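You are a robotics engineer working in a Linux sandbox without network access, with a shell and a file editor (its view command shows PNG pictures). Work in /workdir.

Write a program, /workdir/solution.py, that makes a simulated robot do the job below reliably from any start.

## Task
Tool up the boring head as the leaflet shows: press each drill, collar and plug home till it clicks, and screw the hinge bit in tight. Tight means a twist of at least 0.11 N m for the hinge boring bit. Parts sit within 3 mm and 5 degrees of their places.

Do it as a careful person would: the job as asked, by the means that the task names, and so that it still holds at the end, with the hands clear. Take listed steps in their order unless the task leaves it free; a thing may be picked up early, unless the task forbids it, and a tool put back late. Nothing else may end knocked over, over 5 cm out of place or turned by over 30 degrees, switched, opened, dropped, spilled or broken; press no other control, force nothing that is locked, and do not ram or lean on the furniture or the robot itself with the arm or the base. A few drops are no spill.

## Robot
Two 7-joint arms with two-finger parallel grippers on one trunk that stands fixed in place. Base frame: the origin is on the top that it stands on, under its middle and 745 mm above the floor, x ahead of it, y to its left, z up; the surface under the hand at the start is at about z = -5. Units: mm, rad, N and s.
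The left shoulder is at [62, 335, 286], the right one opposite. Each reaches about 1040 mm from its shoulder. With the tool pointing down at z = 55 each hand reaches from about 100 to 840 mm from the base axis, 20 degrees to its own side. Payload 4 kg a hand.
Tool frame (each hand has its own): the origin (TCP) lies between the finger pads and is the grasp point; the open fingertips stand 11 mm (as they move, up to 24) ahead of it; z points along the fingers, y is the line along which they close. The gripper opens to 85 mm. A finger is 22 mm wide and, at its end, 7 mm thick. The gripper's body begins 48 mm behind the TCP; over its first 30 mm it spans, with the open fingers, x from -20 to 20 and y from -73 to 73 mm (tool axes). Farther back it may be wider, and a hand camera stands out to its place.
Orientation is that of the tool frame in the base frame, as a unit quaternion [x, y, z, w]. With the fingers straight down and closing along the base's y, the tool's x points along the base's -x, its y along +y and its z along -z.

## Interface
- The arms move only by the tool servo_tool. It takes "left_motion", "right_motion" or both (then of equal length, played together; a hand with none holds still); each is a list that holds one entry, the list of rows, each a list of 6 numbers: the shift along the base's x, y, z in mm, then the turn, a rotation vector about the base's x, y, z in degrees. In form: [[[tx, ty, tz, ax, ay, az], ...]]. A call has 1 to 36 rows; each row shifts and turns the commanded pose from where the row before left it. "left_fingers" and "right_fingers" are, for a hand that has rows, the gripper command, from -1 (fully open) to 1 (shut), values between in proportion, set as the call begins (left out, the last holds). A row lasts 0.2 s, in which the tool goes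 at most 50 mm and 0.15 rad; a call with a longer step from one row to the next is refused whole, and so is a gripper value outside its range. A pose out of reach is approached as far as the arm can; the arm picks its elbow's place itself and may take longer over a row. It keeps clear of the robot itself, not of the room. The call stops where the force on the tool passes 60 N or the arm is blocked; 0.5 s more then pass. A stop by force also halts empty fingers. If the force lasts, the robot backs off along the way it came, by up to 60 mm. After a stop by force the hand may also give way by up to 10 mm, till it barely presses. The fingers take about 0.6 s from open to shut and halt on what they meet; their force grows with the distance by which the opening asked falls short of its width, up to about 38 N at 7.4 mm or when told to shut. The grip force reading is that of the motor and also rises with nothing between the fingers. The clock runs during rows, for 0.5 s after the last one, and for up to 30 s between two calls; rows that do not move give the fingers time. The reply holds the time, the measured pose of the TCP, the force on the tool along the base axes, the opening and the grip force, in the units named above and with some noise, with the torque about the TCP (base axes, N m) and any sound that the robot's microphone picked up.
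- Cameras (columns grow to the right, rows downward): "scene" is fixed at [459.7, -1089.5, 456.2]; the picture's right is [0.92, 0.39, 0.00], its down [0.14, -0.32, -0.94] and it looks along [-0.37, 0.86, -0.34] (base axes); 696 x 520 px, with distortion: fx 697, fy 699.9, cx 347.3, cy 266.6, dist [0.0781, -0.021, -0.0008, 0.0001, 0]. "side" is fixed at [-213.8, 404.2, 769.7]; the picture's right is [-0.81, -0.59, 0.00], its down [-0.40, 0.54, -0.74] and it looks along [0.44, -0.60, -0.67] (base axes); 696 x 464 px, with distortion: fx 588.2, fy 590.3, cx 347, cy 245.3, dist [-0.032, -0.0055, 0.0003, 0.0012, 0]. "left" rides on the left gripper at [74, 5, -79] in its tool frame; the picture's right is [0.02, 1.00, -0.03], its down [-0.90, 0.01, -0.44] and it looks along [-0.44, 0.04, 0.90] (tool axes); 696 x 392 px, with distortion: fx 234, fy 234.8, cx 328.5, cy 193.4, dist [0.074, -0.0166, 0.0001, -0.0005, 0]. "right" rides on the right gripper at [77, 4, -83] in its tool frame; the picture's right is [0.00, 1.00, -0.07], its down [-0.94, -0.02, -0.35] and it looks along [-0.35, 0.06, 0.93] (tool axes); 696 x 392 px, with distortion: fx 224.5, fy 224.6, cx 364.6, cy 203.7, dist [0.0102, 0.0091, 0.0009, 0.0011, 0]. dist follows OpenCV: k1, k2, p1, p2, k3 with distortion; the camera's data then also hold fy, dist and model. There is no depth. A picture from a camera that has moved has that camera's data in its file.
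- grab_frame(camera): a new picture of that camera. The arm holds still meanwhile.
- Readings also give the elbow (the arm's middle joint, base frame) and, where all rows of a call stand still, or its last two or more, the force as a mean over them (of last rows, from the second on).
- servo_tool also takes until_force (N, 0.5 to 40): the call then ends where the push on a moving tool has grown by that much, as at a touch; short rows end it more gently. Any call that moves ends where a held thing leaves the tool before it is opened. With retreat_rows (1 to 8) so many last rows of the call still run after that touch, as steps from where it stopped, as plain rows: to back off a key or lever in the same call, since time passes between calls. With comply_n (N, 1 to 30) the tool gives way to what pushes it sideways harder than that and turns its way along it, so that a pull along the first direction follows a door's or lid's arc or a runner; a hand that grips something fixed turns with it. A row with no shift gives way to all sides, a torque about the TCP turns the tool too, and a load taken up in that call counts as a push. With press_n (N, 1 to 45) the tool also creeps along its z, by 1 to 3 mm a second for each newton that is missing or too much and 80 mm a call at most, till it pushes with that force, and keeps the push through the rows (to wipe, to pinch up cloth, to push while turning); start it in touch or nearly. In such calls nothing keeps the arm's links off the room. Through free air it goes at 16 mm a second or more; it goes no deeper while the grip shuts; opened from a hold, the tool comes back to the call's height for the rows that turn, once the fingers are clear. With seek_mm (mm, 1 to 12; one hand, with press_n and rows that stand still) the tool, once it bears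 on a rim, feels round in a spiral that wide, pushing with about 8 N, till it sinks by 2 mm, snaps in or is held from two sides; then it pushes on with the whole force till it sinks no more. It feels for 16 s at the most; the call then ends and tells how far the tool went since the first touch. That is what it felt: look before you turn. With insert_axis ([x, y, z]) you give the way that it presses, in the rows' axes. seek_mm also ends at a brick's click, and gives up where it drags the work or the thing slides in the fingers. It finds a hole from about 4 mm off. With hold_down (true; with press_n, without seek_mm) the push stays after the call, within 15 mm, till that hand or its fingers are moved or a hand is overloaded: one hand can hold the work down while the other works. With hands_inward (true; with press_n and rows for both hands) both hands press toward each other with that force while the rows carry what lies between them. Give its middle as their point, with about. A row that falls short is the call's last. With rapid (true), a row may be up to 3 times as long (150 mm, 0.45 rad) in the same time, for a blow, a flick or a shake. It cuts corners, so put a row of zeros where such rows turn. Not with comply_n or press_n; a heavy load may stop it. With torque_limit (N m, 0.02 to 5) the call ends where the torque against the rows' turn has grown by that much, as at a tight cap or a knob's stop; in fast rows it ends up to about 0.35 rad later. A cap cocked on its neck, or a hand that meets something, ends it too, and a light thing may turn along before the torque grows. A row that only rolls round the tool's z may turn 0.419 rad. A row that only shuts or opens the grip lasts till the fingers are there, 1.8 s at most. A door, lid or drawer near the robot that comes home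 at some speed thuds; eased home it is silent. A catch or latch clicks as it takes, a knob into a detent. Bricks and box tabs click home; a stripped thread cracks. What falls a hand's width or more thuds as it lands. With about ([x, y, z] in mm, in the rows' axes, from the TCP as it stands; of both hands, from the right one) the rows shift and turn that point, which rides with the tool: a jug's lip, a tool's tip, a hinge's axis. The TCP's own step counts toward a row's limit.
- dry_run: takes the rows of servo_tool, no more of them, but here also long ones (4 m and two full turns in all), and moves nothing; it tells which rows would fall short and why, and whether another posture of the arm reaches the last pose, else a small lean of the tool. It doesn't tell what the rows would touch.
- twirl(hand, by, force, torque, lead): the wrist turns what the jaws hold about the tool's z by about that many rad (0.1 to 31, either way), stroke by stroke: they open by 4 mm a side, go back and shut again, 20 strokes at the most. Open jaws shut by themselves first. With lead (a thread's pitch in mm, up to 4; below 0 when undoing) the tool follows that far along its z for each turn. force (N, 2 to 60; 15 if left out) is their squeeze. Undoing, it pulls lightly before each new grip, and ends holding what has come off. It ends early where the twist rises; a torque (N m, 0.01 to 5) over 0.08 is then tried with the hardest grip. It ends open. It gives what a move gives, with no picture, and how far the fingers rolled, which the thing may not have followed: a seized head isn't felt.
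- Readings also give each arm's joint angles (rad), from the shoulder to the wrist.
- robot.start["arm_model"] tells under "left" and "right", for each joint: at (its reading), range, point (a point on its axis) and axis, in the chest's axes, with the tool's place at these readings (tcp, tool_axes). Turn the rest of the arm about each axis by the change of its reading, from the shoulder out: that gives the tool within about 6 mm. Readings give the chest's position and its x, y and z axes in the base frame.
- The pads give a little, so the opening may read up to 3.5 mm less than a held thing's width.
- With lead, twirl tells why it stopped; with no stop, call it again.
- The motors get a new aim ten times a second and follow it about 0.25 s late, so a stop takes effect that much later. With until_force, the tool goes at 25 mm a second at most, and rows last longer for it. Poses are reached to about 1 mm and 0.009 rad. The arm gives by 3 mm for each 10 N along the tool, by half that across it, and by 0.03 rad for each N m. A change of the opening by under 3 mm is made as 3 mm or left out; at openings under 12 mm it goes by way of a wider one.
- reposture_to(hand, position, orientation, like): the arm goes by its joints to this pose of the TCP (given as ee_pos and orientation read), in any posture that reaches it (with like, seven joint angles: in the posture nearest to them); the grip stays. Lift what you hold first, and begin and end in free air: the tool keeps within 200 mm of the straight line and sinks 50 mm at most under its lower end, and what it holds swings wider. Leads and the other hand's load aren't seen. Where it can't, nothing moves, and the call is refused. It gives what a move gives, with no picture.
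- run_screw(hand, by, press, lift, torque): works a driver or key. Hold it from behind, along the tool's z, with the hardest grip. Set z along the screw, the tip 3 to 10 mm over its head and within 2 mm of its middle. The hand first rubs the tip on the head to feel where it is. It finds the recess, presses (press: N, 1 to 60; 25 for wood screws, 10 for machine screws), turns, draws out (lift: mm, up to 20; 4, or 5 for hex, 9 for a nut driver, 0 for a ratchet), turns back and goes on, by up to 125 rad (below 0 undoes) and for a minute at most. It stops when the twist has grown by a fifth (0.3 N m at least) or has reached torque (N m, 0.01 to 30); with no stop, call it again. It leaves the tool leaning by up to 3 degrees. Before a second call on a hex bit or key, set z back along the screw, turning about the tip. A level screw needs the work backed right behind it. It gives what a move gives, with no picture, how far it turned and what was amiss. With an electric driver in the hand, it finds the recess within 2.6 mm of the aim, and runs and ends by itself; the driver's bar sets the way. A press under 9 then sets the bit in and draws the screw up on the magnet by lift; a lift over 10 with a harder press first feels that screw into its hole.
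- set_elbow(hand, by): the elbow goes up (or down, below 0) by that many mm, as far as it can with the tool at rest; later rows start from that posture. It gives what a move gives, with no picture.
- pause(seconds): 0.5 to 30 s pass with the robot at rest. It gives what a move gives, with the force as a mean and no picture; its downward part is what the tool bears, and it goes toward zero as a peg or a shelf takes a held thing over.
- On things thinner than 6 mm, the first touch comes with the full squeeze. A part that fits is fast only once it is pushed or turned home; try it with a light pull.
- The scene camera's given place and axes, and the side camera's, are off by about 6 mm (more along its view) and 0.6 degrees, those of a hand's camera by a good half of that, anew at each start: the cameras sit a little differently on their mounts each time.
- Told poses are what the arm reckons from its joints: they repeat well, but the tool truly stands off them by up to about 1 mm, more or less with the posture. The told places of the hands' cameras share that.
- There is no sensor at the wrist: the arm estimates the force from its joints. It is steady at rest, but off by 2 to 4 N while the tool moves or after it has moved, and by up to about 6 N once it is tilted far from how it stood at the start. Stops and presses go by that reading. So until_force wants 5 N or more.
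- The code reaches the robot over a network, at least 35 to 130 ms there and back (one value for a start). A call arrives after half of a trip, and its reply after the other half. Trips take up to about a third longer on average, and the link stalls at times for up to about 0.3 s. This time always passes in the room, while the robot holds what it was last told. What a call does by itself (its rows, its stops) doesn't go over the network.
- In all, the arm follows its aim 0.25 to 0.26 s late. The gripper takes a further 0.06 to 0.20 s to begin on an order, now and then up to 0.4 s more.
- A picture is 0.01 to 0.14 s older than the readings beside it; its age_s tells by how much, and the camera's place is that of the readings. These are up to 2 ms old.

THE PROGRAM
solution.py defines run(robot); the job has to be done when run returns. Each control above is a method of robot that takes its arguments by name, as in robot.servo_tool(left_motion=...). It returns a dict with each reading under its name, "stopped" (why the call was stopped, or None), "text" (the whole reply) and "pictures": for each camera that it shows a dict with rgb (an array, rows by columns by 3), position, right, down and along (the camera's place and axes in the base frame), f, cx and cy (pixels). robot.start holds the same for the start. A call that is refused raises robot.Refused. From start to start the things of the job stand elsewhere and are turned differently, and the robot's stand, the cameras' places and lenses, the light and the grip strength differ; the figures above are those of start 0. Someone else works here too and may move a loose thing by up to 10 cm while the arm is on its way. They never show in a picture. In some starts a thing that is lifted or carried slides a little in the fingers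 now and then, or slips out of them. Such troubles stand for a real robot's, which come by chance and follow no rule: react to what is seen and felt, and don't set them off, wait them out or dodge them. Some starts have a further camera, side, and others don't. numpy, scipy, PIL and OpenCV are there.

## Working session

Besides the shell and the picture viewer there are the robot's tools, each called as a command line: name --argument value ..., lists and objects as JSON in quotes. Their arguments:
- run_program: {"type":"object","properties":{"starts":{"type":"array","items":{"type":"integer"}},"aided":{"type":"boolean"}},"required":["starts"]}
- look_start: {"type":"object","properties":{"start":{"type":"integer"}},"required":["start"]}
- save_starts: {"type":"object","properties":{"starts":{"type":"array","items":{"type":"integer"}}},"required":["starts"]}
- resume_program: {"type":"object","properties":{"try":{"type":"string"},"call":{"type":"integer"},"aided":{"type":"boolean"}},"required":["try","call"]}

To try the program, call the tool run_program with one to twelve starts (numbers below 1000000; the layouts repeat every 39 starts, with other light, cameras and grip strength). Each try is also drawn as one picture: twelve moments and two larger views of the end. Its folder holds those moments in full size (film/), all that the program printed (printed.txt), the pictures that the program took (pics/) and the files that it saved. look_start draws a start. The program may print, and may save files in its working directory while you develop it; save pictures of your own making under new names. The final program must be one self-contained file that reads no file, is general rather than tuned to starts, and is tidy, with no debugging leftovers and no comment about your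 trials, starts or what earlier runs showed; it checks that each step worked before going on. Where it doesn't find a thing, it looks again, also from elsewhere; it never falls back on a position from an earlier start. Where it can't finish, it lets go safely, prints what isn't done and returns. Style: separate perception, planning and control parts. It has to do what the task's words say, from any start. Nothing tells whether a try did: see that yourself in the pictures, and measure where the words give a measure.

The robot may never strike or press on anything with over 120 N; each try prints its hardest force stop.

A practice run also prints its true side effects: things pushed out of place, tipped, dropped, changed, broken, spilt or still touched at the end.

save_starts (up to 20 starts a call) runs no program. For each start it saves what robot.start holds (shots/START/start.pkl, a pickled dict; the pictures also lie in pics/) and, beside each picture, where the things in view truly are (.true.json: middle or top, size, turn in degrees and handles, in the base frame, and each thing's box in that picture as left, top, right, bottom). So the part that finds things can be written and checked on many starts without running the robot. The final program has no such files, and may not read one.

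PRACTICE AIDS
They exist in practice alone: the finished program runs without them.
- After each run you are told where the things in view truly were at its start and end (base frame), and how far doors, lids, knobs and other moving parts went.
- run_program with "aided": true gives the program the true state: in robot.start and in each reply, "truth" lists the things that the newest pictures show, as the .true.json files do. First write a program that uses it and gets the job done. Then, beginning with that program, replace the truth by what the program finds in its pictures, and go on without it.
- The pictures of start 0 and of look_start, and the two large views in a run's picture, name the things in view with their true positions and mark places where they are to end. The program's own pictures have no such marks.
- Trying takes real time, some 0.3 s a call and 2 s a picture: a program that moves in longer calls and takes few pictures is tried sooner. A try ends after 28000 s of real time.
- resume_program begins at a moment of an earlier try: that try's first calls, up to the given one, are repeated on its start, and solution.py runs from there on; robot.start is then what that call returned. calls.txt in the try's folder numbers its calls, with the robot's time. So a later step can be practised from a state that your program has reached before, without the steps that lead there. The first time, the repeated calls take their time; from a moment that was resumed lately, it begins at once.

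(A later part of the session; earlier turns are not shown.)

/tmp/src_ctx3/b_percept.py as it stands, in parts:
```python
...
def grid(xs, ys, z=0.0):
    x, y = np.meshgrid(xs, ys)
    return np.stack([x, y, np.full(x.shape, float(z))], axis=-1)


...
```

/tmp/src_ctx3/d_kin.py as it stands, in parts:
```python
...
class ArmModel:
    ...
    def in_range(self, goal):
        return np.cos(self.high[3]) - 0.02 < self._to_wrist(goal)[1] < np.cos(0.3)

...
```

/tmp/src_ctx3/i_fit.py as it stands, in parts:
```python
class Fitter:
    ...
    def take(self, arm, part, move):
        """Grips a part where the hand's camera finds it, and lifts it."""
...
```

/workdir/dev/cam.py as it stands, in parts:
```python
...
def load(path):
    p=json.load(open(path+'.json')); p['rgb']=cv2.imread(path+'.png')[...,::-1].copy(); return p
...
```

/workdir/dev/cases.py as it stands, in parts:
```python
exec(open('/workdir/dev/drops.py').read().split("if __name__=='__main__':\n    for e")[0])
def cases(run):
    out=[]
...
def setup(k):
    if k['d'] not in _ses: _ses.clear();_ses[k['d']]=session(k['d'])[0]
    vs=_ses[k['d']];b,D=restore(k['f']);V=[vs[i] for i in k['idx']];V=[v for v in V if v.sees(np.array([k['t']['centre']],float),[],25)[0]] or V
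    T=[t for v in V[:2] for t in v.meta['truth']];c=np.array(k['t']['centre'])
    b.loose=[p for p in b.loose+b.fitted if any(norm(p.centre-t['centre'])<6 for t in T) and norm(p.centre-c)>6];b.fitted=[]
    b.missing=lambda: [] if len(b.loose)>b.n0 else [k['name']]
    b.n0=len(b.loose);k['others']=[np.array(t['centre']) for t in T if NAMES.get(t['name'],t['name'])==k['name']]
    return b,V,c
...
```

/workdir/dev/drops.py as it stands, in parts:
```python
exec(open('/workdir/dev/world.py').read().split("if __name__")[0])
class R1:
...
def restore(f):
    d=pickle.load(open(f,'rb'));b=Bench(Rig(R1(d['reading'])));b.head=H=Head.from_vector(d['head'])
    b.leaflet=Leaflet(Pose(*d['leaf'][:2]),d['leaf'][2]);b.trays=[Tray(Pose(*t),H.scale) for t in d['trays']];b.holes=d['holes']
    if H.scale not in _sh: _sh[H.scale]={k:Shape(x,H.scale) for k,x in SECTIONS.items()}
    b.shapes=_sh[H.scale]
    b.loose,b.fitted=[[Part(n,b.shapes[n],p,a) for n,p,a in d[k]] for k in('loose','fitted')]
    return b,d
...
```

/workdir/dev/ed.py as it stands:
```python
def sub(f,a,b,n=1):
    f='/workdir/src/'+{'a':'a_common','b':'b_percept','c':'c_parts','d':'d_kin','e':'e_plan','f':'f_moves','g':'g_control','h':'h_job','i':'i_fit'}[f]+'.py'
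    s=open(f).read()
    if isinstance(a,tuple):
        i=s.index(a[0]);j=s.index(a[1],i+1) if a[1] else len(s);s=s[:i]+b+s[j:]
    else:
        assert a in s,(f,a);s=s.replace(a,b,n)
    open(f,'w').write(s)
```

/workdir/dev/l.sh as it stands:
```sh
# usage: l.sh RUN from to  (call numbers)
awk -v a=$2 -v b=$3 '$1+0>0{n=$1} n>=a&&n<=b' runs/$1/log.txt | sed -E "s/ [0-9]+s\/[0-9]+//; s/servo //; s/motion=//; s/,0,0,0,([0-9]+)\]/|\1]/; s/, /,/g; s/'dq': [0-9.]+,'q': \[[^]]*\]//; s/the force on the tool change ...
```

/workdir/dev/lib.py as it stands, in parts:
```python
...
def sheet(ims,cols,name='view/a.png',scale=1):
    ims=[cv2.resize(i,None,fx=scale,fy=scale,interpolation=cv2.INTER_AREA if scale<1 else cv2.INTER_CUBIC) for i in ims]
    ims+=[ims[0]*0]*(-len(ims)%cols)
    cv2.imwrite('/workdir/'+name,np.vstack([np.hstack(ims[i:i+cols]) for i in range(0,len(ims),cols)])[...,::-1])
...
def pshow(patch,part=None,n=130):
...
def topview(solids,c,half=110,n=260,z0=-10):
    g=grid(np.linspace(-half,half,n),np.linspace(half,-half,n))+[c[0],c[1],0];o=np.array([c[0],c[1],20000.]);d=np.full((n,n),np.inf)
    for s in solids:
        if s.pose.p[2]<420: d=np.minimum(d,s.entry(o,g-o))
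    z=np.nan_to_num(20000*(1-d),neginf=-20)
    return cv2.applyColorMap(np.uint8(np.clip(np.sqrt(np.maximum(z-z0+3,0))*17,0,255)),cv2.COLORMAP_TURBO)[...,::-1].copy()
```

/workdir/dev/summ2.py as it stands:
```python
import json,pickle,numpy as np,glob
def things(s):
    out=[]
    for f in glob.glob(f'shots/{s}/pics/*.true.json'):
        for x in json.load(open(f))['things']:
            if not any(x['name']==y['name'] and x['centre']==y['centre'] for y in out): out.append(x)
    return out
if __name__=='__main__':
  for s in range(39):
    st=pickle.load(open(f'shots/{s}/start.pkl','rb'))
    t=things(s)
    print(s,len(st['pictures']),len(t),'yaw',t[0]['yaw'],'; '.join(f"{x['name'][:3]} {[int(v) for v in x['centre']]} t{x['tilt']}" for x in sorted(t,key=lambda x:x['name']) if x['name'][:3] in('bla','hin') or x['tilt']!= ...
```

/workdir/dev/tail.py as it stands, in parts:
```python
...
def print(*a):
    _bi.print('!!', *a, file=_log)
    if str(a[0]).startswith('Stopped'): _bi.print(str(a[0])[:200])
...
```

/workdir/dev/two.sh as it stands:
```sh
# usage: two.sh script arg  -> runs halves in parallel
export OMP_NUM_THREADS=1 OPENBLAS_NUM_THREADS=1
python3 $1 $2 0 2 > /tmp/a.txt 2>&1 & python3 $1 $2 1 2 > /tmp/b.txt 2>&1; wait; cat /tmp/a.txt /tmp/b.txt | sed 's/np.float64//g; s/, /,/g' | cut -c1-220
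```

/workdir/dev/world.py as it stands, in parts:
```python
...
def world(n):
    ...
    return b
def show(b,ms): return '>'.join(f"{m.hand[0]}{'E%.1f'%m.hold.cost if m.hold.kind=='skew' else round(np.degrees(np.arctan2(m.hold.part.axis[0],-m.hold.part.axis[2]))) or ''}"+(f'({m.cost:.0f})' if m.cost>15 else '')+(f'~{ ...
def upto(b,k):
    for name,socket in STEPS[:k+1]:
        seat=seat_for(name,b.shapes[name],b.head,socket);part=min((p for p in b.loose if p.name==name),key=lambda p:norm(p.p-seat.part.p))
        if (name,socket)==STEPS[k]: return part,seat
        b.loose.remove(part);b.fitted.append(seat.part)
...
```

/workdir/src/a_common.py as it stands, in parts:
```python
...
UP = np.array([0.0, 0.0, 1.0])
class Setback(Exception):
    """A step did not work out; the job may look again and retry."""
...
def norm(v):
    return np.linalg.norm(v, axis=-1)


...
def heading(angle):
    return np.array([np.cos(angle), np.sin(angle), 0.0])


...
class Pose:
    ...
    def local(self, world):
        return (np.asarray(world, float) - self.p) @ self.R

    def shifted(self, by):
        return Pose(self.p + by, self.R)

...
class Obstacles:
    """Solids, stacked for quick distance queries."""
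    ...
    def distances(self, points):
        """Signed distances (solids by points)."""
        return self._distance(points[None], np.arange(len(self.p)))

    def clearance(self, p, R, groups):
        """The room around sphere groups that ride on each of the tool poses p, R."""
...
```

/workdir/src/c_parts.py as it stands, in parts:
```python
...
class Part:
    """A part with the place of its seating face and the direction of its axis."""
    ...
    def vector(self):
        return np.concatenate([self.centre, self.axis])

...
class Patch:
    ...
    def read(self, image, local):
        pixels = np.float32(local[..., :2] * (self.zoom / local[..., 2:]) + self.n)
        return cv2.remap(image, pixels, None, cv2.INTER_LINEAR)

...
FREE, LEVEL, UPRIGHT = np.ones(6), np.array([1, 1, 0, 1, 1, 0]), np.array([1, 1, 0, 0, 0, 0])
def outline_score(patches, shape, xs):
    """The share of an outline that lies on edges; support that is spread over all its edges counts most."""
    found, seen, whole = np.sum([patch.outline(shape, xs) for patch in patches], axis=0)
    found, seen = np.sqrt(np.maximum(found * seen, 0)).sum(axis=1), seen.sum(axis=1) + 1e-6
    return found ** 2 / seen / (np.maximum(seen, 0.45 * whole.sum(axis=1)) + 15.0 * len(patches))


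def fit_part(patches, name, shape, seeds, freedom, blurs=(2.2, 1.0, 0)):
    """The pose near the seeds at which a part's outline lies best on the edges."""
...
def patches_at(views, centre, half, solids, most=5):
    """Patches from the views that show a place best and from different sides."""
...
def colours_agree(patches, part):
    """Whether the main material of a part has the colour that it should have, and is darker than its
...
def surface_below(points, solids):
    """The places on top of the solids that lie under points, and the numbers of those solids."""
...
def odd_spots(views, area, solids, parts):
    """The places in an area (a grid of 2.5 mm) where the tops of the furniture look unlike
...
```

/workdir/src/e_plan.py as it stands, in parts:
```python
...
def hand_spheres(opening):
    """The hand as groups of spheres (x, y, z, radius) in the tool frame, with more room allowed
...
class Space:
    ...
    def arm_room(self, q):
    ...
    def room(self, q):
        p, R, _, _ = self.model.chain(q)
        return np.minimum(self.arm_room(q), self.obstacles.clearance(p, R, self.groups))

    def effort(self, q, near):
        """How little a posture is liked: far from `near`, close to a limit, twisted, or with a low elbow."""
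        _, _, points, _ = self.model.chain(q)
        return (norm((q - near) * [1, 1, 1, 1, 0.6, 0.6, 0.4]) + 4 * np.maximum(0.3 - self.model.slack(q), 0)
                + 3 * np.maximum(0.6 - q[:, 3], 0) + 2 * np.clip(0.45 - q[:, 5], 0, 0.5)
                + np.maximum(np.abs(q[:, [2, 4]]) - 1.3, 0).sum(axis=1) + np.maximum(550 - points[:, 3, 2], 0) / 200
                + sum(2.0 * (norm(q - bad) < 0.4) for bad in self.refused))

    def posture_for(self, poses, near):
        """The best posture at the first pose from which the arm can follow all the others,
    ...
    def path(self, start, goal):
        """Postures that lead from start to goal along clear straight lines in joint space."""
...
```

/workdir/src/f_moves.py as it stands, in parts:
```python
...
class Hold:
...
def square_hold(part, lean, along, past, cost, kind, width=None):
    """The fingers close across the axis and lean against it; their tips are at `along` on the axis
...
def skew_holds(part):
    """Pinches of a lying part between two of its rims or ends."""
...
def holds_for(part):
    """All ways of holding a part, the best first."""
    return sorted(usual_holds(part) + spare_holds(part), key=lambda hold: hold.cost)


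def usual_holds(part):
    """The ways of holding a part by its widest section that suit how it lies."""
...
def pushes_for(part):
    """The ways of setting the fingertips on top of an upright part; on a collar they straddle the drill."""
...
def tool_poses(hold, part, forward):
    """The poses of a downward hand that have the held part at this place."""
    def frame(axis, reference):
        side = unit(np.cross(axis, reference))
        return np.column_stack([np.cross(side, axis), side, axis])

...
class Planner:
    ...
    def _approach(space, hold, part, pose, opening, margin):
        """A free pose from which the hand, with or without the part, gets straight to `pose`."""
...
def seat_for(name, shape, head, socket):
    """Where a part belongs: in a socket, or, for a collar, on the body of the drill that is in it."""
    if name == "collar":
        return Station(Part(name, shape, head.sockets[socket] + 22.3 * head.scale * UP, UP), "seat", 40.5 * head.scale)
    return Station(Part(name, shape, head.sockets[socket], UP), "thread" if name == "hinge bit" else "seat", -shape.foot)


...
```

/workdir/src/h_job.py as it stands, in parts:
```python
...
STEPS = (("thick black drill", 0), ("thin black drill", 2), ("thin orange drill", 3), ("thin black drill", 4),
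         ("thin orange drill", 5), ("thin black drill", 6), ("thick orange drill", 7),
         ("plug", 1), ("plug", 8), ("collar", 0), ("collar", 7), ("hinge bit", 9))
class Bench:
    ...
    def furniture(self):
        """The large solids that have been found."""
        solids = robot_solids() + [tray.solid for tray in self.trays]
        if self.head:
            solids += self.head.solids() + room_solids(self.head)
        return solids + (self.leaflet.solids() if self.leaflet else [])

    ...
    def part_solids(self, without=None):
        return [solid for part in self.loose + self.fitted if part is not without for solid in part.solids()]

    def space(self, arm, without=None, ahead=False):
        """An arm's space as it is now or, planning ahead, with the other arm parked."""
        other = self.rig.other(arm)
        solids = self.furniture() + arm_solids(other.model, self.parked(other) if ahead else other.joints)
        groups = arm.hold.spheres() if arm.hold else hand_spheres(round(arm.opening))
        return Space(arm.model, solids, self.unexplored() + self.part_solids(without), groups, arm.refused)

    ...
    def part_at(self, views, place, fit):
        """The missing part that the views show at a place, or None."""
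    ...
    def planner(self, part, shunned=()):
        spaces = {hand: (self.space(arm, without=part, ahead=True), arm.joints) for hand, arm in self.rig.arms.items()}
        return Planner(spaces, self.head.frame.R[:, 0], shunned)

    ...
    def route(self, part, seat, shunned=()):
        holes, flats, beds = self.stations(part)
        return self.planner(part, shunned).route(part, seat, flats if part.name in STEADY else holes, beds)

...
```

```bash
cd /workdir && export OMP_NUM_THREADS=1 OPENBLAS_NUM_THREADS=1 && cat > dev/t.py <<'E'
exec(open('/workdir/dev/cases.py').read().split("if __name__=='__main__':\n    K=")[0])
K=[k for k in cases('022') if 'black' in k['name']];ims=[];n=2
for k in K:
    b,V,c=setup(k);b.missing=lambda: [k['name']]
    u,v,_=b.head.frame.local(k['tg']);sp=odd_spots(V[:n],b.head.frame.world(grid(np.arange(u-230,u+230,2.5),np.arange(v-230,v+230,2.5))),b.furniture(),b.part_solids())[:6]
    for s in sp:
        p=b.part_at(V[:n],s,find_resting)
        if p and p.score>0.37 and all(norm(p.centre-o)>5 for o in k['others']) and len(ims)<28:
            P=patches_at(V[:n],s+15*UP,62,b.furniture()+b.part_solids(),6)
            print(k['tag'][4:12],round(p.score,2),(b.head.frame.local(p.centre)+[0,0,88]).astype(int),[round(q.step/.6,1) for q in P])
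            ims+=[pshow(q,p,150) for q in (P*2)[:2]]
    if k['tag'].startswith(('022:4:71 thin','022:27:90','022:29:27','022:27:221')):
        P=patches_at(V[:4],c+8*UP,62,b.furniture()+b.part_solids(),6);sh=b.shapes[k['name']]
        f=fit_part(P,k['name'],sh,[[*c,*heading(np.radians(k['t']['yaw']+a))] for a in(0,180)],LEVEL);print('TRUE',k['tag'],round(f.score,2),colours_agree(P,f),np.round(f.note,2),[round(q.step/.6,1) for q in P])
sheet(ims,8)
E
python3 dev/t.py | sed 's/np.float64//g'
```

```text
0:83 thi 0.38 [-360   95   39] [(1.3)]
0:83 thi 0.38 [-360   95   39] [(1.3)]
0:83 thi 0.46 [-359   96   41] [(1.3)]
23:70 th 0.46 [320  41  81] [(1.1), (1.1)]
26:70 th 0.69 [298 -11  83] [(1.1), (1.1)]
26:70 th 0.44 [296 -11  81] [(1.1), (1.1)]
TRUE 022:27:90 thin black drill [-217,-61,7] t90 y44 0.12 True [ 0.04 -0.65] [(1.0), (1.0), (1.0), (0.9)]
TRUE 022:27:221 thin black drill [-215,-70,7] t90 y53 0.12 True [ 0.02 -0.7 ] [(0.6), (0.9), (1.0), (1.1)]
28:93 th 0.38 [-317   67   31] [(0.5)]
28:179 t 0.4 [-266   46   62] [(1.0)]
TRUE 022:29:27 thick black drill [-225,-5,8] t90 y-159 0.05 True [ 0.05 -0.81] [(0.8), (1.0), (1.0), (1.1)]
29:66 th 0.39 [ 71   1 126] [(0.6), (1.0)]
29:298 t 0.38 [-222    0    5] [(1.1), (1.2)]
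30:66 th 0.47 [ 97  -2 126] [(0.6)]
4:71 thi 0.4 [-249  -57   25] [(1.6)]
TRUE 022:4:71 thin black drill [-471,-257,9] t90 y-140 0.07 True [ 0.01 -0.68] [(0.9), (1.3), (1.1), (1.5)]
```

View /workdir/view/a.png

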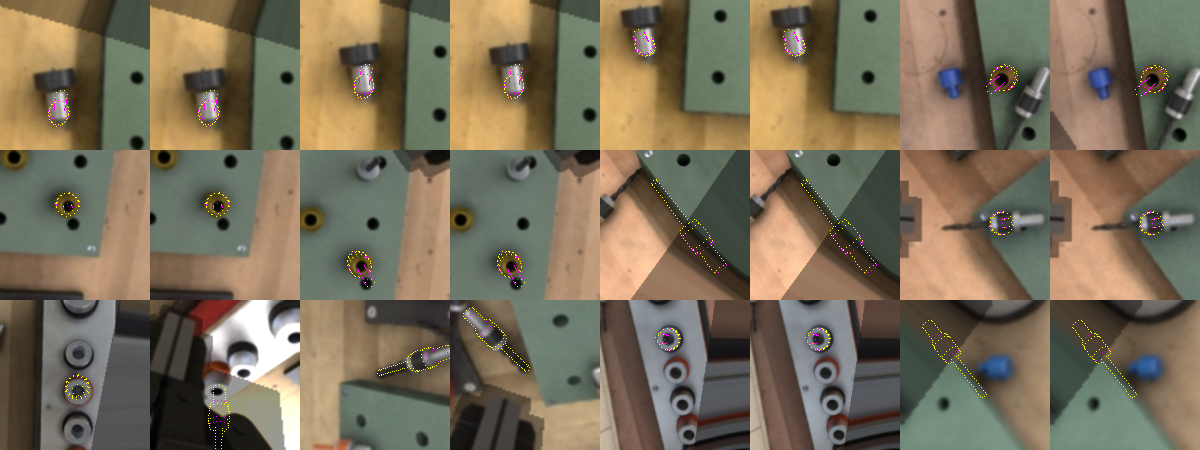

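```bash
cd /workdir && export OMP_NUM_THREADS=1 OPENBLAS_NUM_THREADS=1 && cat > dev/t.py <<'E'
exec(open('/workdir/dev/cases.py').read().split("if __name__=='__main__':\n    K=")[0])
ims=[]
for k in cases('022'):
    if k['tag'].startswith(('022:4:71 thin','022:27:90','022:29:27 thick','022:30:74')):
        b,V,c=setup(k)
        P=patches_at(V[:4],c+8*UP,62,b.furniture()+b.part_solids(),6);sh=b.shapes[k['name']]
        f=fit_part(P,k['name'],sh,[[*c,*heading(np.radians(a))] for a in range(0,360,5)]+[[*c,0,0,1]],FREE);print('TRUE',k['tag'],round(f.score,2),colours_agree(P,f),np.round(f.note,2),f.centre-c,f.axis,[outline_score([p],sh,f.vector()[None])[0].round(2) for p in P])
        ims+=[pshow(q,f,150) for q in (P*4)[:4]]
sheet(ims,8)
E
python3 dev/t.py | sed 's/np.float..//g'
```

```text
TRUE 022:27:90 thin black drill [-217,-61,7] t90 y44 0.42 True [ 0.06 -0.86] [-0.15 -0.72  0.58] [-0.17 -0.99 -0.02] [(0.36), (0.31), (0.38), (0.59)]
TRUE 022:29:27 thick black drill [-225,-5,8] t90 y-159 0.2 True [ 0.06 -0.84] [1.07 0.37 0.07] [ 0.93  0.37 -0.04] [(0.26), (0.17), (0.19), (0.16)]
TRUE 022:30:74 thin orange drill [-215,26,8] t90 y4 0.35 True [ 1.8  -0.17] [-1.5  -0.33 -0.2 ] [-0.96 -0.28 -0.03] [(0.39), (0.4), (0.32), (0.3)]
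TRUE 022:30:74 thin black drill [-191,-12,49] t0 y1 0.39 True [ 0.51 -1.05] [0.2  0.74 0.62] [-0.    0.03  1.  ] [(0.48), (0.31), (0.32), (0.27)]
TRUE 022:4:71 thin black drill [-471,-257,9] t90 y-140 0.42 True [ 0.03 -0.91] [ 0.16 -1.07 -0.36] [-0.23 -0.97 -0.06] [(0.46), (0.47), (0.39), (0.37)]
TRUE 022:4:71 thin orange drill [-316,21,35] t90 y-25 0.39 True [1.15 0.03] [1.67 1.14 0.42] [ 0.98  0.21 -0.02] [(0.43), (0.45), (0.36), (0.32)]
```

View /workdir/view/a.png

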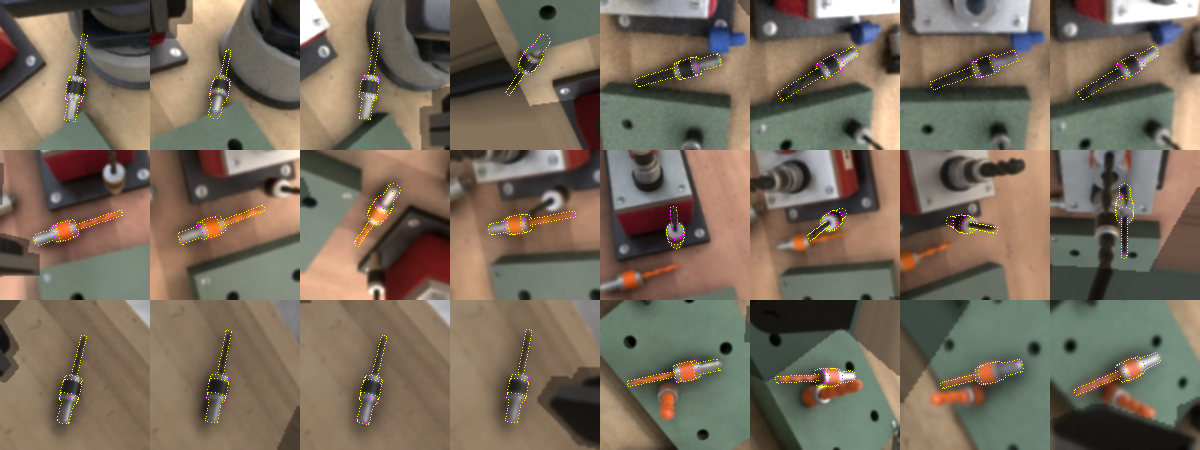

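```bash
cd /workdir && export OMP_NUM_THREADS=1 OPENBLAS_NUM_THREADS=1 && cat > dev/t.py <<'E'
from ed import sub
sub('c','''        gaps = np.sort(rims[:, 2] - surface_below(rims, solids)[0][:, 2])
        return gaps[3] > -2.0 and gaps[0] < 3.0
''','''        gaps = np.sort(Obstacles(solids).distances(rims).min(axis=0))
        return gaps[len(gaps) // 12] > -2.5 and gaps[0] < 3.0
''')
E
PYTHONPATH=dev python3 dev/t.py; cat > dev/t.py <<'E'
exec(open('/workdir/dev/cases.py').read().split("if __name__=='__main__':\n    K=")[0])
ims=[]
fp=fit_part
def fit_part(*a):
    f=fp(*a);print('   ',len(a[3]),round(f.score,2),f.centre-c,f.axis);return f
for k in cases('022'):
    if k['tag'].startswith(('022:4:71 thin b','022:27:90','022:30:74 thin b')):
        b,V,c=setup(k);n=4;b.missing=lambda: [k['name']];print(k['tag'])
        u,v,_=b.head.frame.local(k['tg']);sp=odd_spots(V[:n],b.head.frame.world(grid(np.arange(u-230,u+230,2.5),np.arange(v-230,v+230,2.5))),b.furniture(),b.part_solids())[:6]
        s=min(sp,key=lambda s:norm((s-c)[:2]));p=b.part_at(V[:n],s,find_resting);print(s-c,p and p.score)
E
python3 dev/t.py
```

```text
022:27:90 thin black drill [-217,-61,7] t90 y44
    8281 0.4 [-0.17 -1.07  0.07] [-0.16 -0.99  0.  ]
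    169 0.12 [-18.74  -8.43  29.88] [0. 0. 1.]
    2618 0.42 [-0.12 -0.83  0.37] [-0.17 -0.99 -0.02]
[-0.16  5.29 -7.38] 0.39600977301597595
022:30:74 thin black drill [-191,-12,49] t0 y1
    8450 0.19 [-23.04 -43.32 -35.96] [-0.33  0.94  0.  ]
    169 0.26 [-11.06 -27.91  -5.13] [0. 0. 1.]
    2165 0.23 [-21.62 -44.94 -38.14] [-0.3   0.93 -0.2 ]
[  1.36 -14.95 -43.67] None
022:4:71 thin black drill [-471,-257,9] t90 y-140
    8619 0.4 [-0.11 -1.51 -1.12] [-0.21 -0.98  0.  ]
    169 0.14 [11.05 31.37 30.8 ] [0. 0. 1.]
    2102 0.42 [ 0.14 -0.98 -0.36] [-0.23 -0.97 -0.07]
[ 1.68  6.08 -9.09] 0.3989783823490143
```

```bash
cd /workdir && f() { sh dev/l.sh $1 $2 $3 ${4:-120} | grep -v 'repos\|LOOK\|\[0,0,0|1\]\|candidate' | sed 's/  */ /g'; echo; }; f 022_start0 736 748; f 022_start28 125 145 | head -14;  f 022_start29 400 420 | grep '^#'; f 022_start27 855 868 150;  f 022_start28 1176 1184 170 | head -14; f 022_start23 120 150 | grep '^#'
```

```text
!! STEP FAILED thin black drill 6 no thin black drill was found
# MOVE thick orange drill 7 right seat firm [ 0.34 0. -0.94] 7.0
741 r [0,0,0|2] -> [174.5,-537.7,120.3] F [-0.3,0.2,0.4] o 30.8 
# again thick orange drill 0.4 [-0.92 0.75 0. ] 0.0
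743 r [0,0,0|2] -> [174.5,-537.7,120.3] F [-0.3,0.3,0.5] o 30.8 
!! the thick orange drill is not where it was

# found thick black drill 0.38 [ 363.95 -301.43 1.87] [0.52 0.85 0. ]
!! STEP FAILED thick black drill 0 no way was found to bring the thick black drill to its seat
# MOVE thin black drill 2 right seat firm [ 0. 0. -1.] 3.7
130 r [0,0,0|2] -> [56.0,79.7,119.3] F [-0.1,-0.3,-0.1] o 31.9 
# again thin black drill 0.51 [0.06 0.4 0. ] 0.0
132 r [0,0,-47|3] -> [55.8,79.6,72.8] F [0.1,1.8,1.0] o 31.9 
# again thin black drill 0.25 [-0.14 7.92 0. ] 0.0
134 r [0,0,47|3] -> [55.2,79.3,120.1] F [-1.4,0.2,-1.0] o 31.9 
!! the thin black drill is not where it was
# MOVE thin black drill 2 right seat firm [ 0. 0. -1.] 2.3
136 r [0,0,0|2] -> [55.3,86.4,119.9] F [-1.3,-0.7,-0.4] o 31.9 
# again thin black drill 0.49 [ 0.3 -6.49 0. ] 0.0
138 r [0,0,0|2] -> [55.3,86.4,119.8] F [-1.3,-0.7,-0.4] o 31.9 
!! the thin black drill is not where it was
# MOVE thin orange drill 5 left hole square [ 0.8 0. -0.6] 6.8
# again thin orange drill 0.38 [-2.75 -1.38 0. ] 0.5
# again thin orange drill 0.3 [-4.3 -1.7 0. ] 1.0
# found plug 0.53 [84.37 56.51 3.93] [ 0.89 -0.46 0. ]
# MOVE plug 8 right flat skew [ 0.37 -0.92 0.11] 7.0
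862 r [0,0,0|2] -> [86.2,64.0,71.1] F [-0.4,0.6,-1.3] o 43.9 
# again plug 0.57 [-0.42 0.31 0. ] 0.2
864 r [0,0,-23|2] -> [85.8,64.1,48.3] F [-0.5,0.2,-0.1] o 43.9 
# again plug 0.57 [-0.5 0.22 0. ] 0.2
866 r [-0.5,0.2,-3,-0,0,-0.2,2] -> [86.1,63.7,44.9] F [-0.9,0.2,-0.2] o 43.9 
867 r [0,0,-22|6] until_f=8 -> [85.6,64.0,31.1] F [0.5,-0.2,1.4] o 44.3 {stopped: touch}
868 r [0.5,-0.2,40.2,0,-0,0.2,3] -> [86.2,63.7,71.3] F [-0.5,0.3,-1.4] o 43.9 
!! the plug could not be gripped

1176 r [0,0,7.8|2] -> [168.5,-29.9,111.7] F [-0.3,0.7,0.7] o 19.1 {slid: ([0,0,0],0)}
# PUT True [ 0.24 -0.08 0.34]
1179 r [0,0,48|3] -> [167.6,-30.0,160.0] F [-1.4,-1.5,-2.4] o 35.7 
# again plug 0.57 [-0.05 -0.24 0. ] 0.0
# STEP OK plug 1
# MOVE plug 8 left flat square [ 0.94 0. -0.34] 5.9
!! no clear way for the arm
# MOVE plug 8 left flat square [ 0.94 0. -0.34] 5.9
!! no clear way for the arm
# MOVE plug 8 left flat square [ 0.94 0. -0.34] 5.9
!! no clear way for the arm
# MOVE plug 8 left flat square [ 0.94 0. -0.34] 5.9
!! no clear way for the arm
# MOVE plug 8 left flat square [ 0.94 0. -0.34] 5.9
# found thick black drill 0.47 [ 248.99 -310.24 59.83] [ 0.16 -0.98 -0.1 ]
# MOVE thick black drill 0 left flat square [-0.94 0. 0.34] 8.3
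# again thick black drill 0.33 [-5.42 11.24 0. ] 5.2
# MOVE thick black drill 0 left flat square [-0.94 0. 0.34] 5.2
# again thick black drill 0.34 [0.45 4.61 0. ] 1.0
# again thick black drill 0.31 [-0.9 12.93 0. ] 0.9
# MOVE thick black drill 0 left flat square [-0.94 0. 0.34] 5.9
# again thick black drill 0.3 [-4.09 9.56 0. ] 0.8
# MOVE thick black drill 0 left flat square [-0.94 0. 0.34] 6.7
# again thick black drill 0.31 [ 1.11 11.21 0. ] 7.0
```

```bash
cd /workdir && export OMP_NUM_THREADS=1 OPENBLAS_NUM_THREADS=1 && cat > dev/mkposes.py <<'E'
exec(open('/workdir/dev/cases.py').read().split("if __name__=='__main__':\n    K=")[0])
out=[]
for k in cases(sys.argv[1]):
    b,V,c=setup(k);sh=b.shapes[k['name']];tl=np.radians(k['t']['tilt'])
    P=patches_at(V[:6],c+8*UP,62,b.furniture()+b.part_solids(),6)
    if not P: continue
    f=fit_part(P,k['name'],sh,[[*c,*(heading(np.radians(a))*np.sin(tl)+UP*np.cos(tl))] for a in range(0,360,5)],LEVEL*np.array([.1,.1,0,1,1,0]) if 2<k['t']['tilt']<178 else 0.1*UPRIGHT)
    out.append((k['tag'],k['f'],k['name'],c-sh.middle*f.axis,f.axis))
pickle.dump(out,open(f'dev/poses{sys.argv[1]}.pkl','wb'));print(len(out))
E
python3 dev/mkposes.py 022; cat > dev/plancases.py <<'E'
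exec(open('/workdir/dev/drops.py').read().split("if __name__=='__main__':\n    for e")[0])
import signal
def hh(*a): raise Setback('timeout')
signal.signal(signal.SIGALRM,hh)
def case(k):
    tag,f,name,p,ax=k;b,D=restore(f);H=b.head
    b.fitted=[q for q in b.fitted if abs(H.frame.local(q.p)[1])<1 and H.frame.local(q.p)[2]>-1]
    b.loose=[q for q in b.loose if q.upright or 'drill' not in q.name]
    part=Part(name,b.shapes[name],p,ax);b.loose=[q for q in b.loose if norm(q.centre-part.centre)>10]+[part]
    seats=[seat_for(name,b.shapes[name],H,s) for n,s in STEPS if n==name]
    seat=next((s for s in seats if all(norm(s.part.p-q.p)>1 for q in b.fitted)),None)
    return b,part,seat
if __name__=='__main__':
    K=sum([pickle.load(open(f'dev/poses{r}.pkl','rb')) for r in sys.argv[1].split(',')],[]);out=[]
    for k in K[int(sys.argv[2])::int(sys.argv[3])]:
        b,part,seat=case(k);t=time.time()
        if not seat: continue
        signal.alarm(60)
        try: out.append(show(b,b.route(part,seat)))
        except Setback as e: print(k[0],'FAIL',str(e)[:7],round(time.time()-t),flush=True)
        signal.alarm(0)
    print(len(out),' '.join(out))
E
python3 - <<'E'
s=open('/workdir/dev/world.py').read().replace("{m.hand[0]}{'E","{m.hand[0]}{'S'*(m.hold.kind=='spare')}{'E");open('/workdir/dev/world.py','w').write(s)
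E
time sh dev/two.sh dev/plancases.py 022
```

```text
93
022:26:201 thick black drill [-235,16,8] t90 y-178 FAIL no way  2
022:29:27 thick black drill [-225,-5,8] t90 y-159 FAIL no way  2
45 r-110>l-53>l r70>l53>r lS-90>l-53>l l-135>l45>l r53>r r-70>l-53>r l-110>l53>l r-53>r l-135>r53>l rE3.1>r-38>r l l-90>l-53>l lS90>l53>l l53>l r90>r-53>r r53>r r90>r-53>r r53>r r110>r-53>r rE3.4>l45>r r-38>r rS-112>l-53
022:27:221 thin black drill [-215,-70,7] t90 y53 FAIL no way  2
45 r-10 l90>l53>l l90>l-53>l l-90>l45>l rS90>r53>r r53>r l-53>l r-110>r45>r r l135>l-45>r~180 r-10 l90>l-53>l lS90>l-53>l l-130>r45>l l135>l-53>r-10~135 r-53>r r90>r-53>r r-110>r-53>r rE3.6>l-53>r r53>r r53>r~180 rS90(18
real	1m58.904s
user	3m45.379s
sys	0m0.113s
```

```bash
cd /workdir && grep -n 'passed 60\|60 N\|force on the tool pass' runs/022_start30/log.txt | cut -c1-200 | head -3; f() { sh dev/l.sh $1 $2 $3 ${4:-120} | grep -v 'LOOK\|\[0,0,0|1\] ->\|candidate' | sed 's/  */ /g'; echo; }; f 022_start30 296 335 150 | grep -v 'repos . ->.*o [0-9.]* $' | head -30; export OMP_NUM_THREADS=1; cat > dev/t.py <<'E'
exec(open('/workdir/dev/plancases.py').read().split("if __name__=='__main__':\n    K=")[0])
b,D=restore('runs/022_start28/fail_1184.pkl')
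part=[p for p in b.loose if p.name=='plug'][0];seat=seat_for('plug',part.shape,b.head,8)
m=b.route(part,seat)[0];a=b.rig.arms['left'];sp=b.space(a)
print(part.centre,a.joints,m.take.posture,sp.room(np.array([a.joints,m.take.posture])),sp.effort(m.take.posture[None],m.take.posture))
q=np.linspace(a.joints,m.take.posture,20);print(sp.arm_room(q).round(),sp.room(q).round())
E
python3 dev/t.py
```

```text
430:331 600s/588 servo r motion=[0,0,0,0,0,0,1] fingers=1.0 -> [369.2, -386.4, 33.1] F [2.1, 1.0, 1.1] T 0.05 o 0.0 {'stopped': 'the force on the tool passed its limit at 60 N (the readings are from '
431:332 601s/589 servo r motion=[0,0,0,0,0,0,1] fingers=0.88 -> [369.0, -387.6, 33.4] F [2.1, -0.8, 2.3] T -0.03 o 6.0 {'stops so far': '1, the hardest at 60 N', 'slid': ([3, 8, 4], -5)}
432:333 602s/589 servo r motion=[0,0,0,0,0,0,1] fingers=0.4 -> [368.5, -386.4, 32.1] F [1.2, 1.1, -0.7] T -0.02 o 25.9 {'stops so far': '1, the hardest at 60 N', 'slid': ([1, 14, 4], 0)}
298 r [0,0,0|1] fingers=0.4 -> [367.0,-384.1,73.5] F [1.1,0.4,-1.1] o 25.9 
299 r [0,0,0|2] -> [367.0,-384.1,73.5] F [1.1,0.4,-1.2] o 25.9 
# again thin black drill 0.35 [0.14 0.92 0. ] 0.1
301 r [0,0,-23|2] -> [366.6,-384.0,50.8] F [0.8,0.9,-0.3] o 25.9 
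# again thin black drill 0.38 [0.13 1.05 0. ] 0.2
303 r [0.1,0.6,-3,0,-0,-0.2,2] -> [366.7,-383.3,48.2] F [0.7,1.1,-0.8] o 25.9 
304 r [0,0,-22|6] until_f=8 -> [366.6,-383.3,28.3] F [1.4,1.2,1.0] o 25.9 {stopped: touch}
305 r [-0.1,-0.6,45.5,-0,0,0.2,3] -> [366.1,-384.4,73.6] F [1.0,2.3,-0.2] o 25.9 
!! the thin black drill could not be gripped
# found thin black drill 0.4 [ 385.58 -469.92 32.29] [-0.16 0.97 0.18]
# found thin black drill 0.39 [ 356.02 -350.24 4.26] [-0.22 0.97 0. ]
# found thin black drill 0.37 [ 355.87 -350.26 4.26] [-0.22 0.97 0. ]
# MOVE thin black drill 4 right flat spare [1. 0. 0.] 9.6
325 r [0,0,0|2] -> [366.6,-384.4,73.6] F [0.7,2.0,-1.0] o 25.9 
# again thin black drill 0.35 [ 0.21 -0.31 0. ] 0.7
327 r [0,0,-23|2] -> [366.6,-384.0,50.9] F [1.4,1.3,-0.1] o 25.9 
# again thin black drill 0.36 [ 0.56 -0.56 0. ] 0.2
329 r [0.4,-0.5,-3,-0,-0,-0.2,2] -> [367.2,-384.7,47.5] F [0.7,2.1,-0.1] o 25.9 
330 r [0,0,-22|6] until_f=8 -> [367.2,-385.6,27.9] F [0.9,-0.4,6.4] o 25.9 
331 r [0,0,0|1] fingers=1.0 -> [369.2,-386.4,33.1] F [2.1,1.0,1.1] o 0.0 {stopped: the force on the tool passed its limit at 60 N (the readings are fr
332 r [0,0,0|1] fingers=0.88 -> [369.0,-387.6,33.4] F [2.1,-0.8,2.3] o 6.0 {stops so far: 1,the hardest at 60 N,slid: ([3,8,4],-5)}
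333 r [0,0,0|1] fingers=0.4 -> [368.5,-386.4,32.1] F [1.2,1.1,-0.7] o 25.9 {stops so far: 1,the hardest at 60 N,slid: ([1,14,4],0)}
334 r [-0.4,0.5,48,0,0,0.2,4] -> [367.9,-386.1,80.1] F [0.6,0.1,-0.5] o 25.9 {stops so far: 1,the hardest at 60 N}
!! the thin black drill could not be gripped
335 repos r -> [354.4,-359.6,174.2] F [0.7,1.5,-0.7] o 25.9 {stops so far: 1,the hardest at 60 N,}

[356.37 279.96   4.1 ] [-1.14 -0.1   0.08  1.75  0.01  1.5  -1.25] [ 0.04  0.54  0.51  2.38 -1.11  0.78 -0.31] [30.   7.2] [0.59]
[ 30.  30.  27.  13.  -0. -12. -22. -30. -37. -41. -44. -45. -44. -41. -37. -30. -23. -14.  -4.   7.] [ 30.  30.  19.   6.  -5. -15. -22. -30. -37. -41. -44. -45. -44. -41. -37. -30. -23. -14.  -4.   7.]
```

```bash
cd /workdir && export OMP_NUM_THREADS=1 OPENBLAS_NUM_THREADS=1 && cat > dev/t.py <<'E'
from ed import sub
sub('e',('        for attempt in range(800):','            joined = []'),'''        bearable = max(self.effort(q[None], q)[0] for q in (start, goal)) + 0.3
        for attempt in range(1200):
            aim = start + rng.random() * (goal - start) + rng.normal(size=7) * (0.25 + attempt / 600)
            if attempt % 2:
                smaller = min(trees, key=len)
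                aim = smaller[rng.integers(len(smaller))][-1] + rng.normal(size=7) * 0.25
            aim = np.clip(aim, self.model.low + 0.15, self.model.high - 0.15)
            if self.effort(aim[None], aim)[0] > bearable + attempt / 150 or self.room(aim[None])[0] < self.TRAVEL_ROOM:
                continue
''')
sub('f','''            room = room_at(p + 3.5 * UP, R, hand_spheres(hold.width + play) + shut[:4])
''','''            wide = hand_spheres(hold.width + play)
            room = room_at(p + 3.5 * UP, R, wide + shut[:4]) * (room_at(p, R, wide[:4]) > 0.5)
''')
E
PYTHONPATH=dev python3 dev/t.py; cat > dev/t.py <<'E'
exec(open('/workdir/dev/plancases.py').read().split("if __name__=='__main__':\n    K=")[0])
b,D=restore('runs/022_start28/fail_1184.pkl')
part=[p for p in b.loose if p.name=='plug'][0];seat=seat_for('plug',part.shape,b.head,8)
m=b.route(part,seat)[0];a=b.rig.arms['left'];t=time.time();print(len(b.space(a).path(a.joints,m.take.posture)),time.time()-t)
b=world(1);part,seat=upto(b,8);print(seat.part.p,np.degrees(b.head.yaw))
why(b,part,seat.part,[square_hold(seat.part,np.radians(l),3.5+10*abs(np.radians(l)),0,0,'firm') for l in(0,10,-10,20,-20,30,-30)]+usual_holds(replace(part,axis=heading(0)))[:4])
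why(b,part,seat.part,pushes_for(seat.part))
im1=topview(b.furniture()+b.part_solids(),seat.part.p,150,330)
b=world(10);part,seat=upto(b,7);print(part.centre,part.axis)
why(b,part,part,usual_holds(part)[:22])
sheet([im1,topview(b.furniture()+b.part_solids(),part.centre,150,330)],2)
E
python3 dev/t.py
```

```text
3 0.11647176742553711
[ 179.5  -337.37   80.78] -83.0
left 0:r3/5arm6 10:r-0/2(g3@[  60 -330  165])arm18 -10:r2/2(g1@[  60 -330  165])arm18 20:r-1/2(g3@[ 175 -307  118])arm30 -20:r-1/2(g1@[ 175 -307  118])arm30 30:r1/2(g3@[ 175 -307  118])arm30 -30:r0/2(g1@[ 175 -307  118])arm30 -45:r-1/-5(g0@[ 175 -307   90]) 45:r-1/-5(g2@[ 175 -307   90]) -38:r1/-3(g0@[ 175 -307   97]) 38:r1/-2(g4@[ 172 -278  118])
right 0:range 10:range -10:range 20:r5/8arm-10 -20:r5/8arm30 30:r4/10arm9 -30:r4/10arm30 -45:r2/6arm30 45:r2/6arm30 -38:r3/7arm30 38:r3/7arm29
left 0:r4/4arm7 -15:r3/3(g1@[ 175 -307  118])arm30 15:r2/2(g5@[  53 -310  490])arm30 -30:r-1/-1(g1@[ 175 -307  118]) 30:r-1/-1(g3@[ 175 -307  118]) -45:r-2/-1(g1@[ 175 -307  118]) 45:r-2/-0(g1@[ 175 -307  118])
right 0:range -15:r-3/0(g1@[ 175 -307  118]) 15:r-9/-7(g6@[  60 -330  165]) -30:r9/8arm30 30:r9/8arm1 -45:r12/11arm30 45:r12/11arm30
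[81.    6.    3.98] [ 0.5  -0.87  0.  ]
left -45:r-3/-1(g5@[ 213 -210   30]) 45:r-13/-13(g6@[ 213 -210   30]) -38:r-7/-7(g5@[ 213 -210   30]) 38:r-24/-24(g6@[ 213 -210   30]) -53:r-1/0(g2@[144 109   6]) 53:r-6/-4(g2@[ 213 -210 -105]) -90:r-12/-13(g1@[-18   0  99]) 90:r-12/-13(g3@[-18   0  99]) -70:r-5/-7(g1@[-18   0  99]) 70:r-9/-10(g3@[ 0  0 15]) -110:r-33/-34(g4@[-18   0  99]) 110:r-33/-34(g4@[-18   0  99]) -130:r-32/-34(g1@[ 0  0 15]) 130:r-32/-34(g3@[ 0  0 15]) -53:r1/3(g0@[ 213 -210 -105])arm30 53:r-3/-2(g6@[ 213 -210   30]) -90:r-11/-12(g1@[-18   0  99]) 90:r-11/-12(g3@[-18   0  99]) -70:r-4/-8(g1@[-18   0  99]) 70:r-9/-9(g4@[-18   0  99]) -110:r-33/-33(g4@[-18   0  99]) 110:r-33/-33(g4@[-18   0  99])
right -45:r-32/-31(g5@[179 -61 102]) 45:r-33/-33(g6@[ 213 -210   30]) -38:r-42/-42(g5@[ 193 -123  125]) 38:r-42/-42(g5@[ 193 -123  125]) -53:r-17/-17(g5@[179 -61 125]) 53:r-31/-31(g6@[ 213 -210   30]) -90:r-12/-13(g1@[-18   0  99]) 90:r-12/-13(g3@[-18   0  99]) -70:r-5/-7(g1@[-18   0  99]) 70:r-11/-11(g4@[-18   0  99]) -110:r-18/-18(g1@[-18   0  99]) 110:r-18/-18(g3@[-18   0  99]) -130:r-13/-15(g1@[-18   0  99]) 130:r-13/-15(g3@[-18   0  99]) -53:r-18/-17(g5@[179 -61 125]) 53:r-31/-31(g6@[ 213 -210   30]) -90:r-11/-12(g1@[-18   0  99]) 90:r-11/-12(g3@[-18   0  99]) -70:r-4/-8(g1@[-18   0  99]) 70:r-10/-10(g4@[-18   0  99]) -110:r-17/-16(g1@[-18   0  99]) 110:r-17/-16(g3@[-18   0  99])
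```

View /workdir/view/a.png

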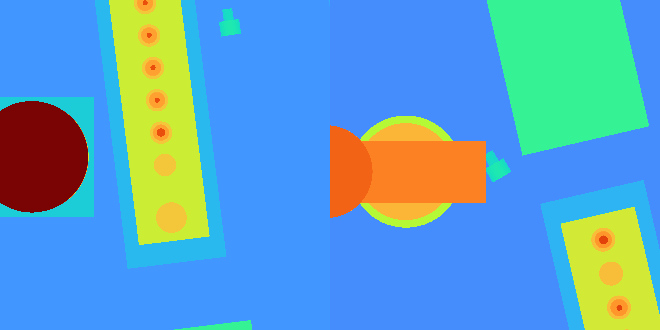

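```bash
cd /workdir && export OMP_NUM_THREADS=1 OPENBLAS_NUM_THREADS=1 && cat > dev/t.py <<'E'
exec(open('/workdir/dev/plancases.py').read().split("if __name__=='__main__':\n    K=")[0])
b=world(1);part,seat=upto(b,8);pl=b.planner(part)
print([(h.kind,hand) for h in holds_for(part) for hand in('left','right') if pl.reach(hand,h,part,0.,3.5)][:3])
for l in (0,10,-10,20,-20,28,-28):
  h=square_hold(seat.part,np.radians(l),3.5+10*abs(np.radians(l)),0,0,'firm')
  for hand in('left','right'):
    sp,near=pl.spaces[hand];out=[]
    for p in tool_poses(h,seat.part,pl.forward):
        if not sp.model.in_range(p): continue
        r=sp.obstacles.clearance(p.p[None]+3.5*UP,p.R[None],hand_spheres(h.width+9))[0]
        if r<1: continue
        hv=pl._approach(sp,h,seat.part,p,h.width+9,1.0)
        out.append((round(r),hv and round(hv.p[2]-p.p[2]),[int(sp.posture_for([p.shifted(z*UP)],near)[0] is not None) for z in(-12,-6,0,24,48,72)]))
    if out: print(l,hand,out)
b=world(10);part,seat=upto(b,7);pl=b.planner(part)
why(b,part,part,sorted(skew_holds(part),key=lambda h:h.cost)[:16],['left'])
E
python3 dev/t.py | sed 's/, /,/g'
```

```text
[('skew','left'),('skew','left'),('skew','left')]
0 left [(3,None,[1,1,1,1,1,1]),(5,156,[1,1,1,1,1,1])]
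10 left [(2,None,[1,1,1,1,1,1])]
-10 left [(2,None,[1,1,1,1,1,1])]
20 left [(2,None,[1,1,1,1,1,1])]
20 right [(8,72,[0,0,0,0,0,0]),(3,120,[0,0,0,0,0,0])]
-20 left [(2,None,[1,1,1,1,1,1])]
-20 right [(8,72,[0,0,0,1,1,1]),(3,72,[0,0,1,1,1,1])]
28 left [(1,None,[1,1,1,1,1,1])]
28 right [(10,72,[0,0,0,0,0,0]),(10,72,[0,1,1,0,0,0]),(9,72,[1,1,1,0,0,0]),(5,72,[1,1,1,0,0,0]),(1,72,[1,1,1,0,0,0])]
-28 left [(1,None,[1,1,1,1,1,1])]
-28 right [(10,72,[0,0,0,0,0,0]),(10,72,[0,1,1,1,1,1]),(9,72,[1,1,1,1,1,1]),(5,72,[1,1,1,1,1,1]),(1,72,[1,1,1,1,1,1])]
left -90:r-34/-32(g4@[-18   0  99]) E:r-25/-25(g4@[-18   0  99]) 90:r-34/-32(g4@[-18   0  99]) E:r-25/-25(g4@[-18   0  99]) E:r-35/-39(g6@[-120    0  567]) E:r-30/-30(g4@[-18   0  99]) E:r-21/-21(g4@[-18   0  99]) E:r-30/-30(g4@[-18   0  99]) -73:r-15/-15(g4@[-18   0  99]) -107:r-38/-37(g4@[-18   0  99]) E:r-1/-2(g4@[-18   0  99]) E:r-37/-37(g4@[-18   0  99]) 107:r-38/-37(g4@[-18   0  99]) 73:r-15/-15(g4@[-18   0  99]) E:r-37/-37(g4@[-18   0  99]) E:r-6/-2(g5@[-18   0  99])
```

```bash
cd /workdir && export OMP_NUM_THREADS=1 OPENBLAS_NUM_THREADS=1 && cat > dev/t.py <<'E'
from ed import sub
sub('f','for pitch in (0, -0.3, 0.3):','for pitch in (0, -0.3, 0.3, -0.5, 0.5):')
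sub('f','''8 * abs(lean), "firm")
                for lean in np.radians([0, -10, 10, -20, 20])]''','''8 * abs(lean), "firm")
                for lean in np.radians([0, -10, 10, -20, 20, -28, 28])]''')
E
PYTHONPATH=dev python3 dev/t.py; LATE=1 python3 dev/world.py 1 10
```

```text
1 14s        | rE3.1>r45>l lE2.0>l45>r-28 | r r-20 | l-38>r-28~120
10 8s        | lE3.6>l-45>l r45>l | r r10 | l53>r10~112
```

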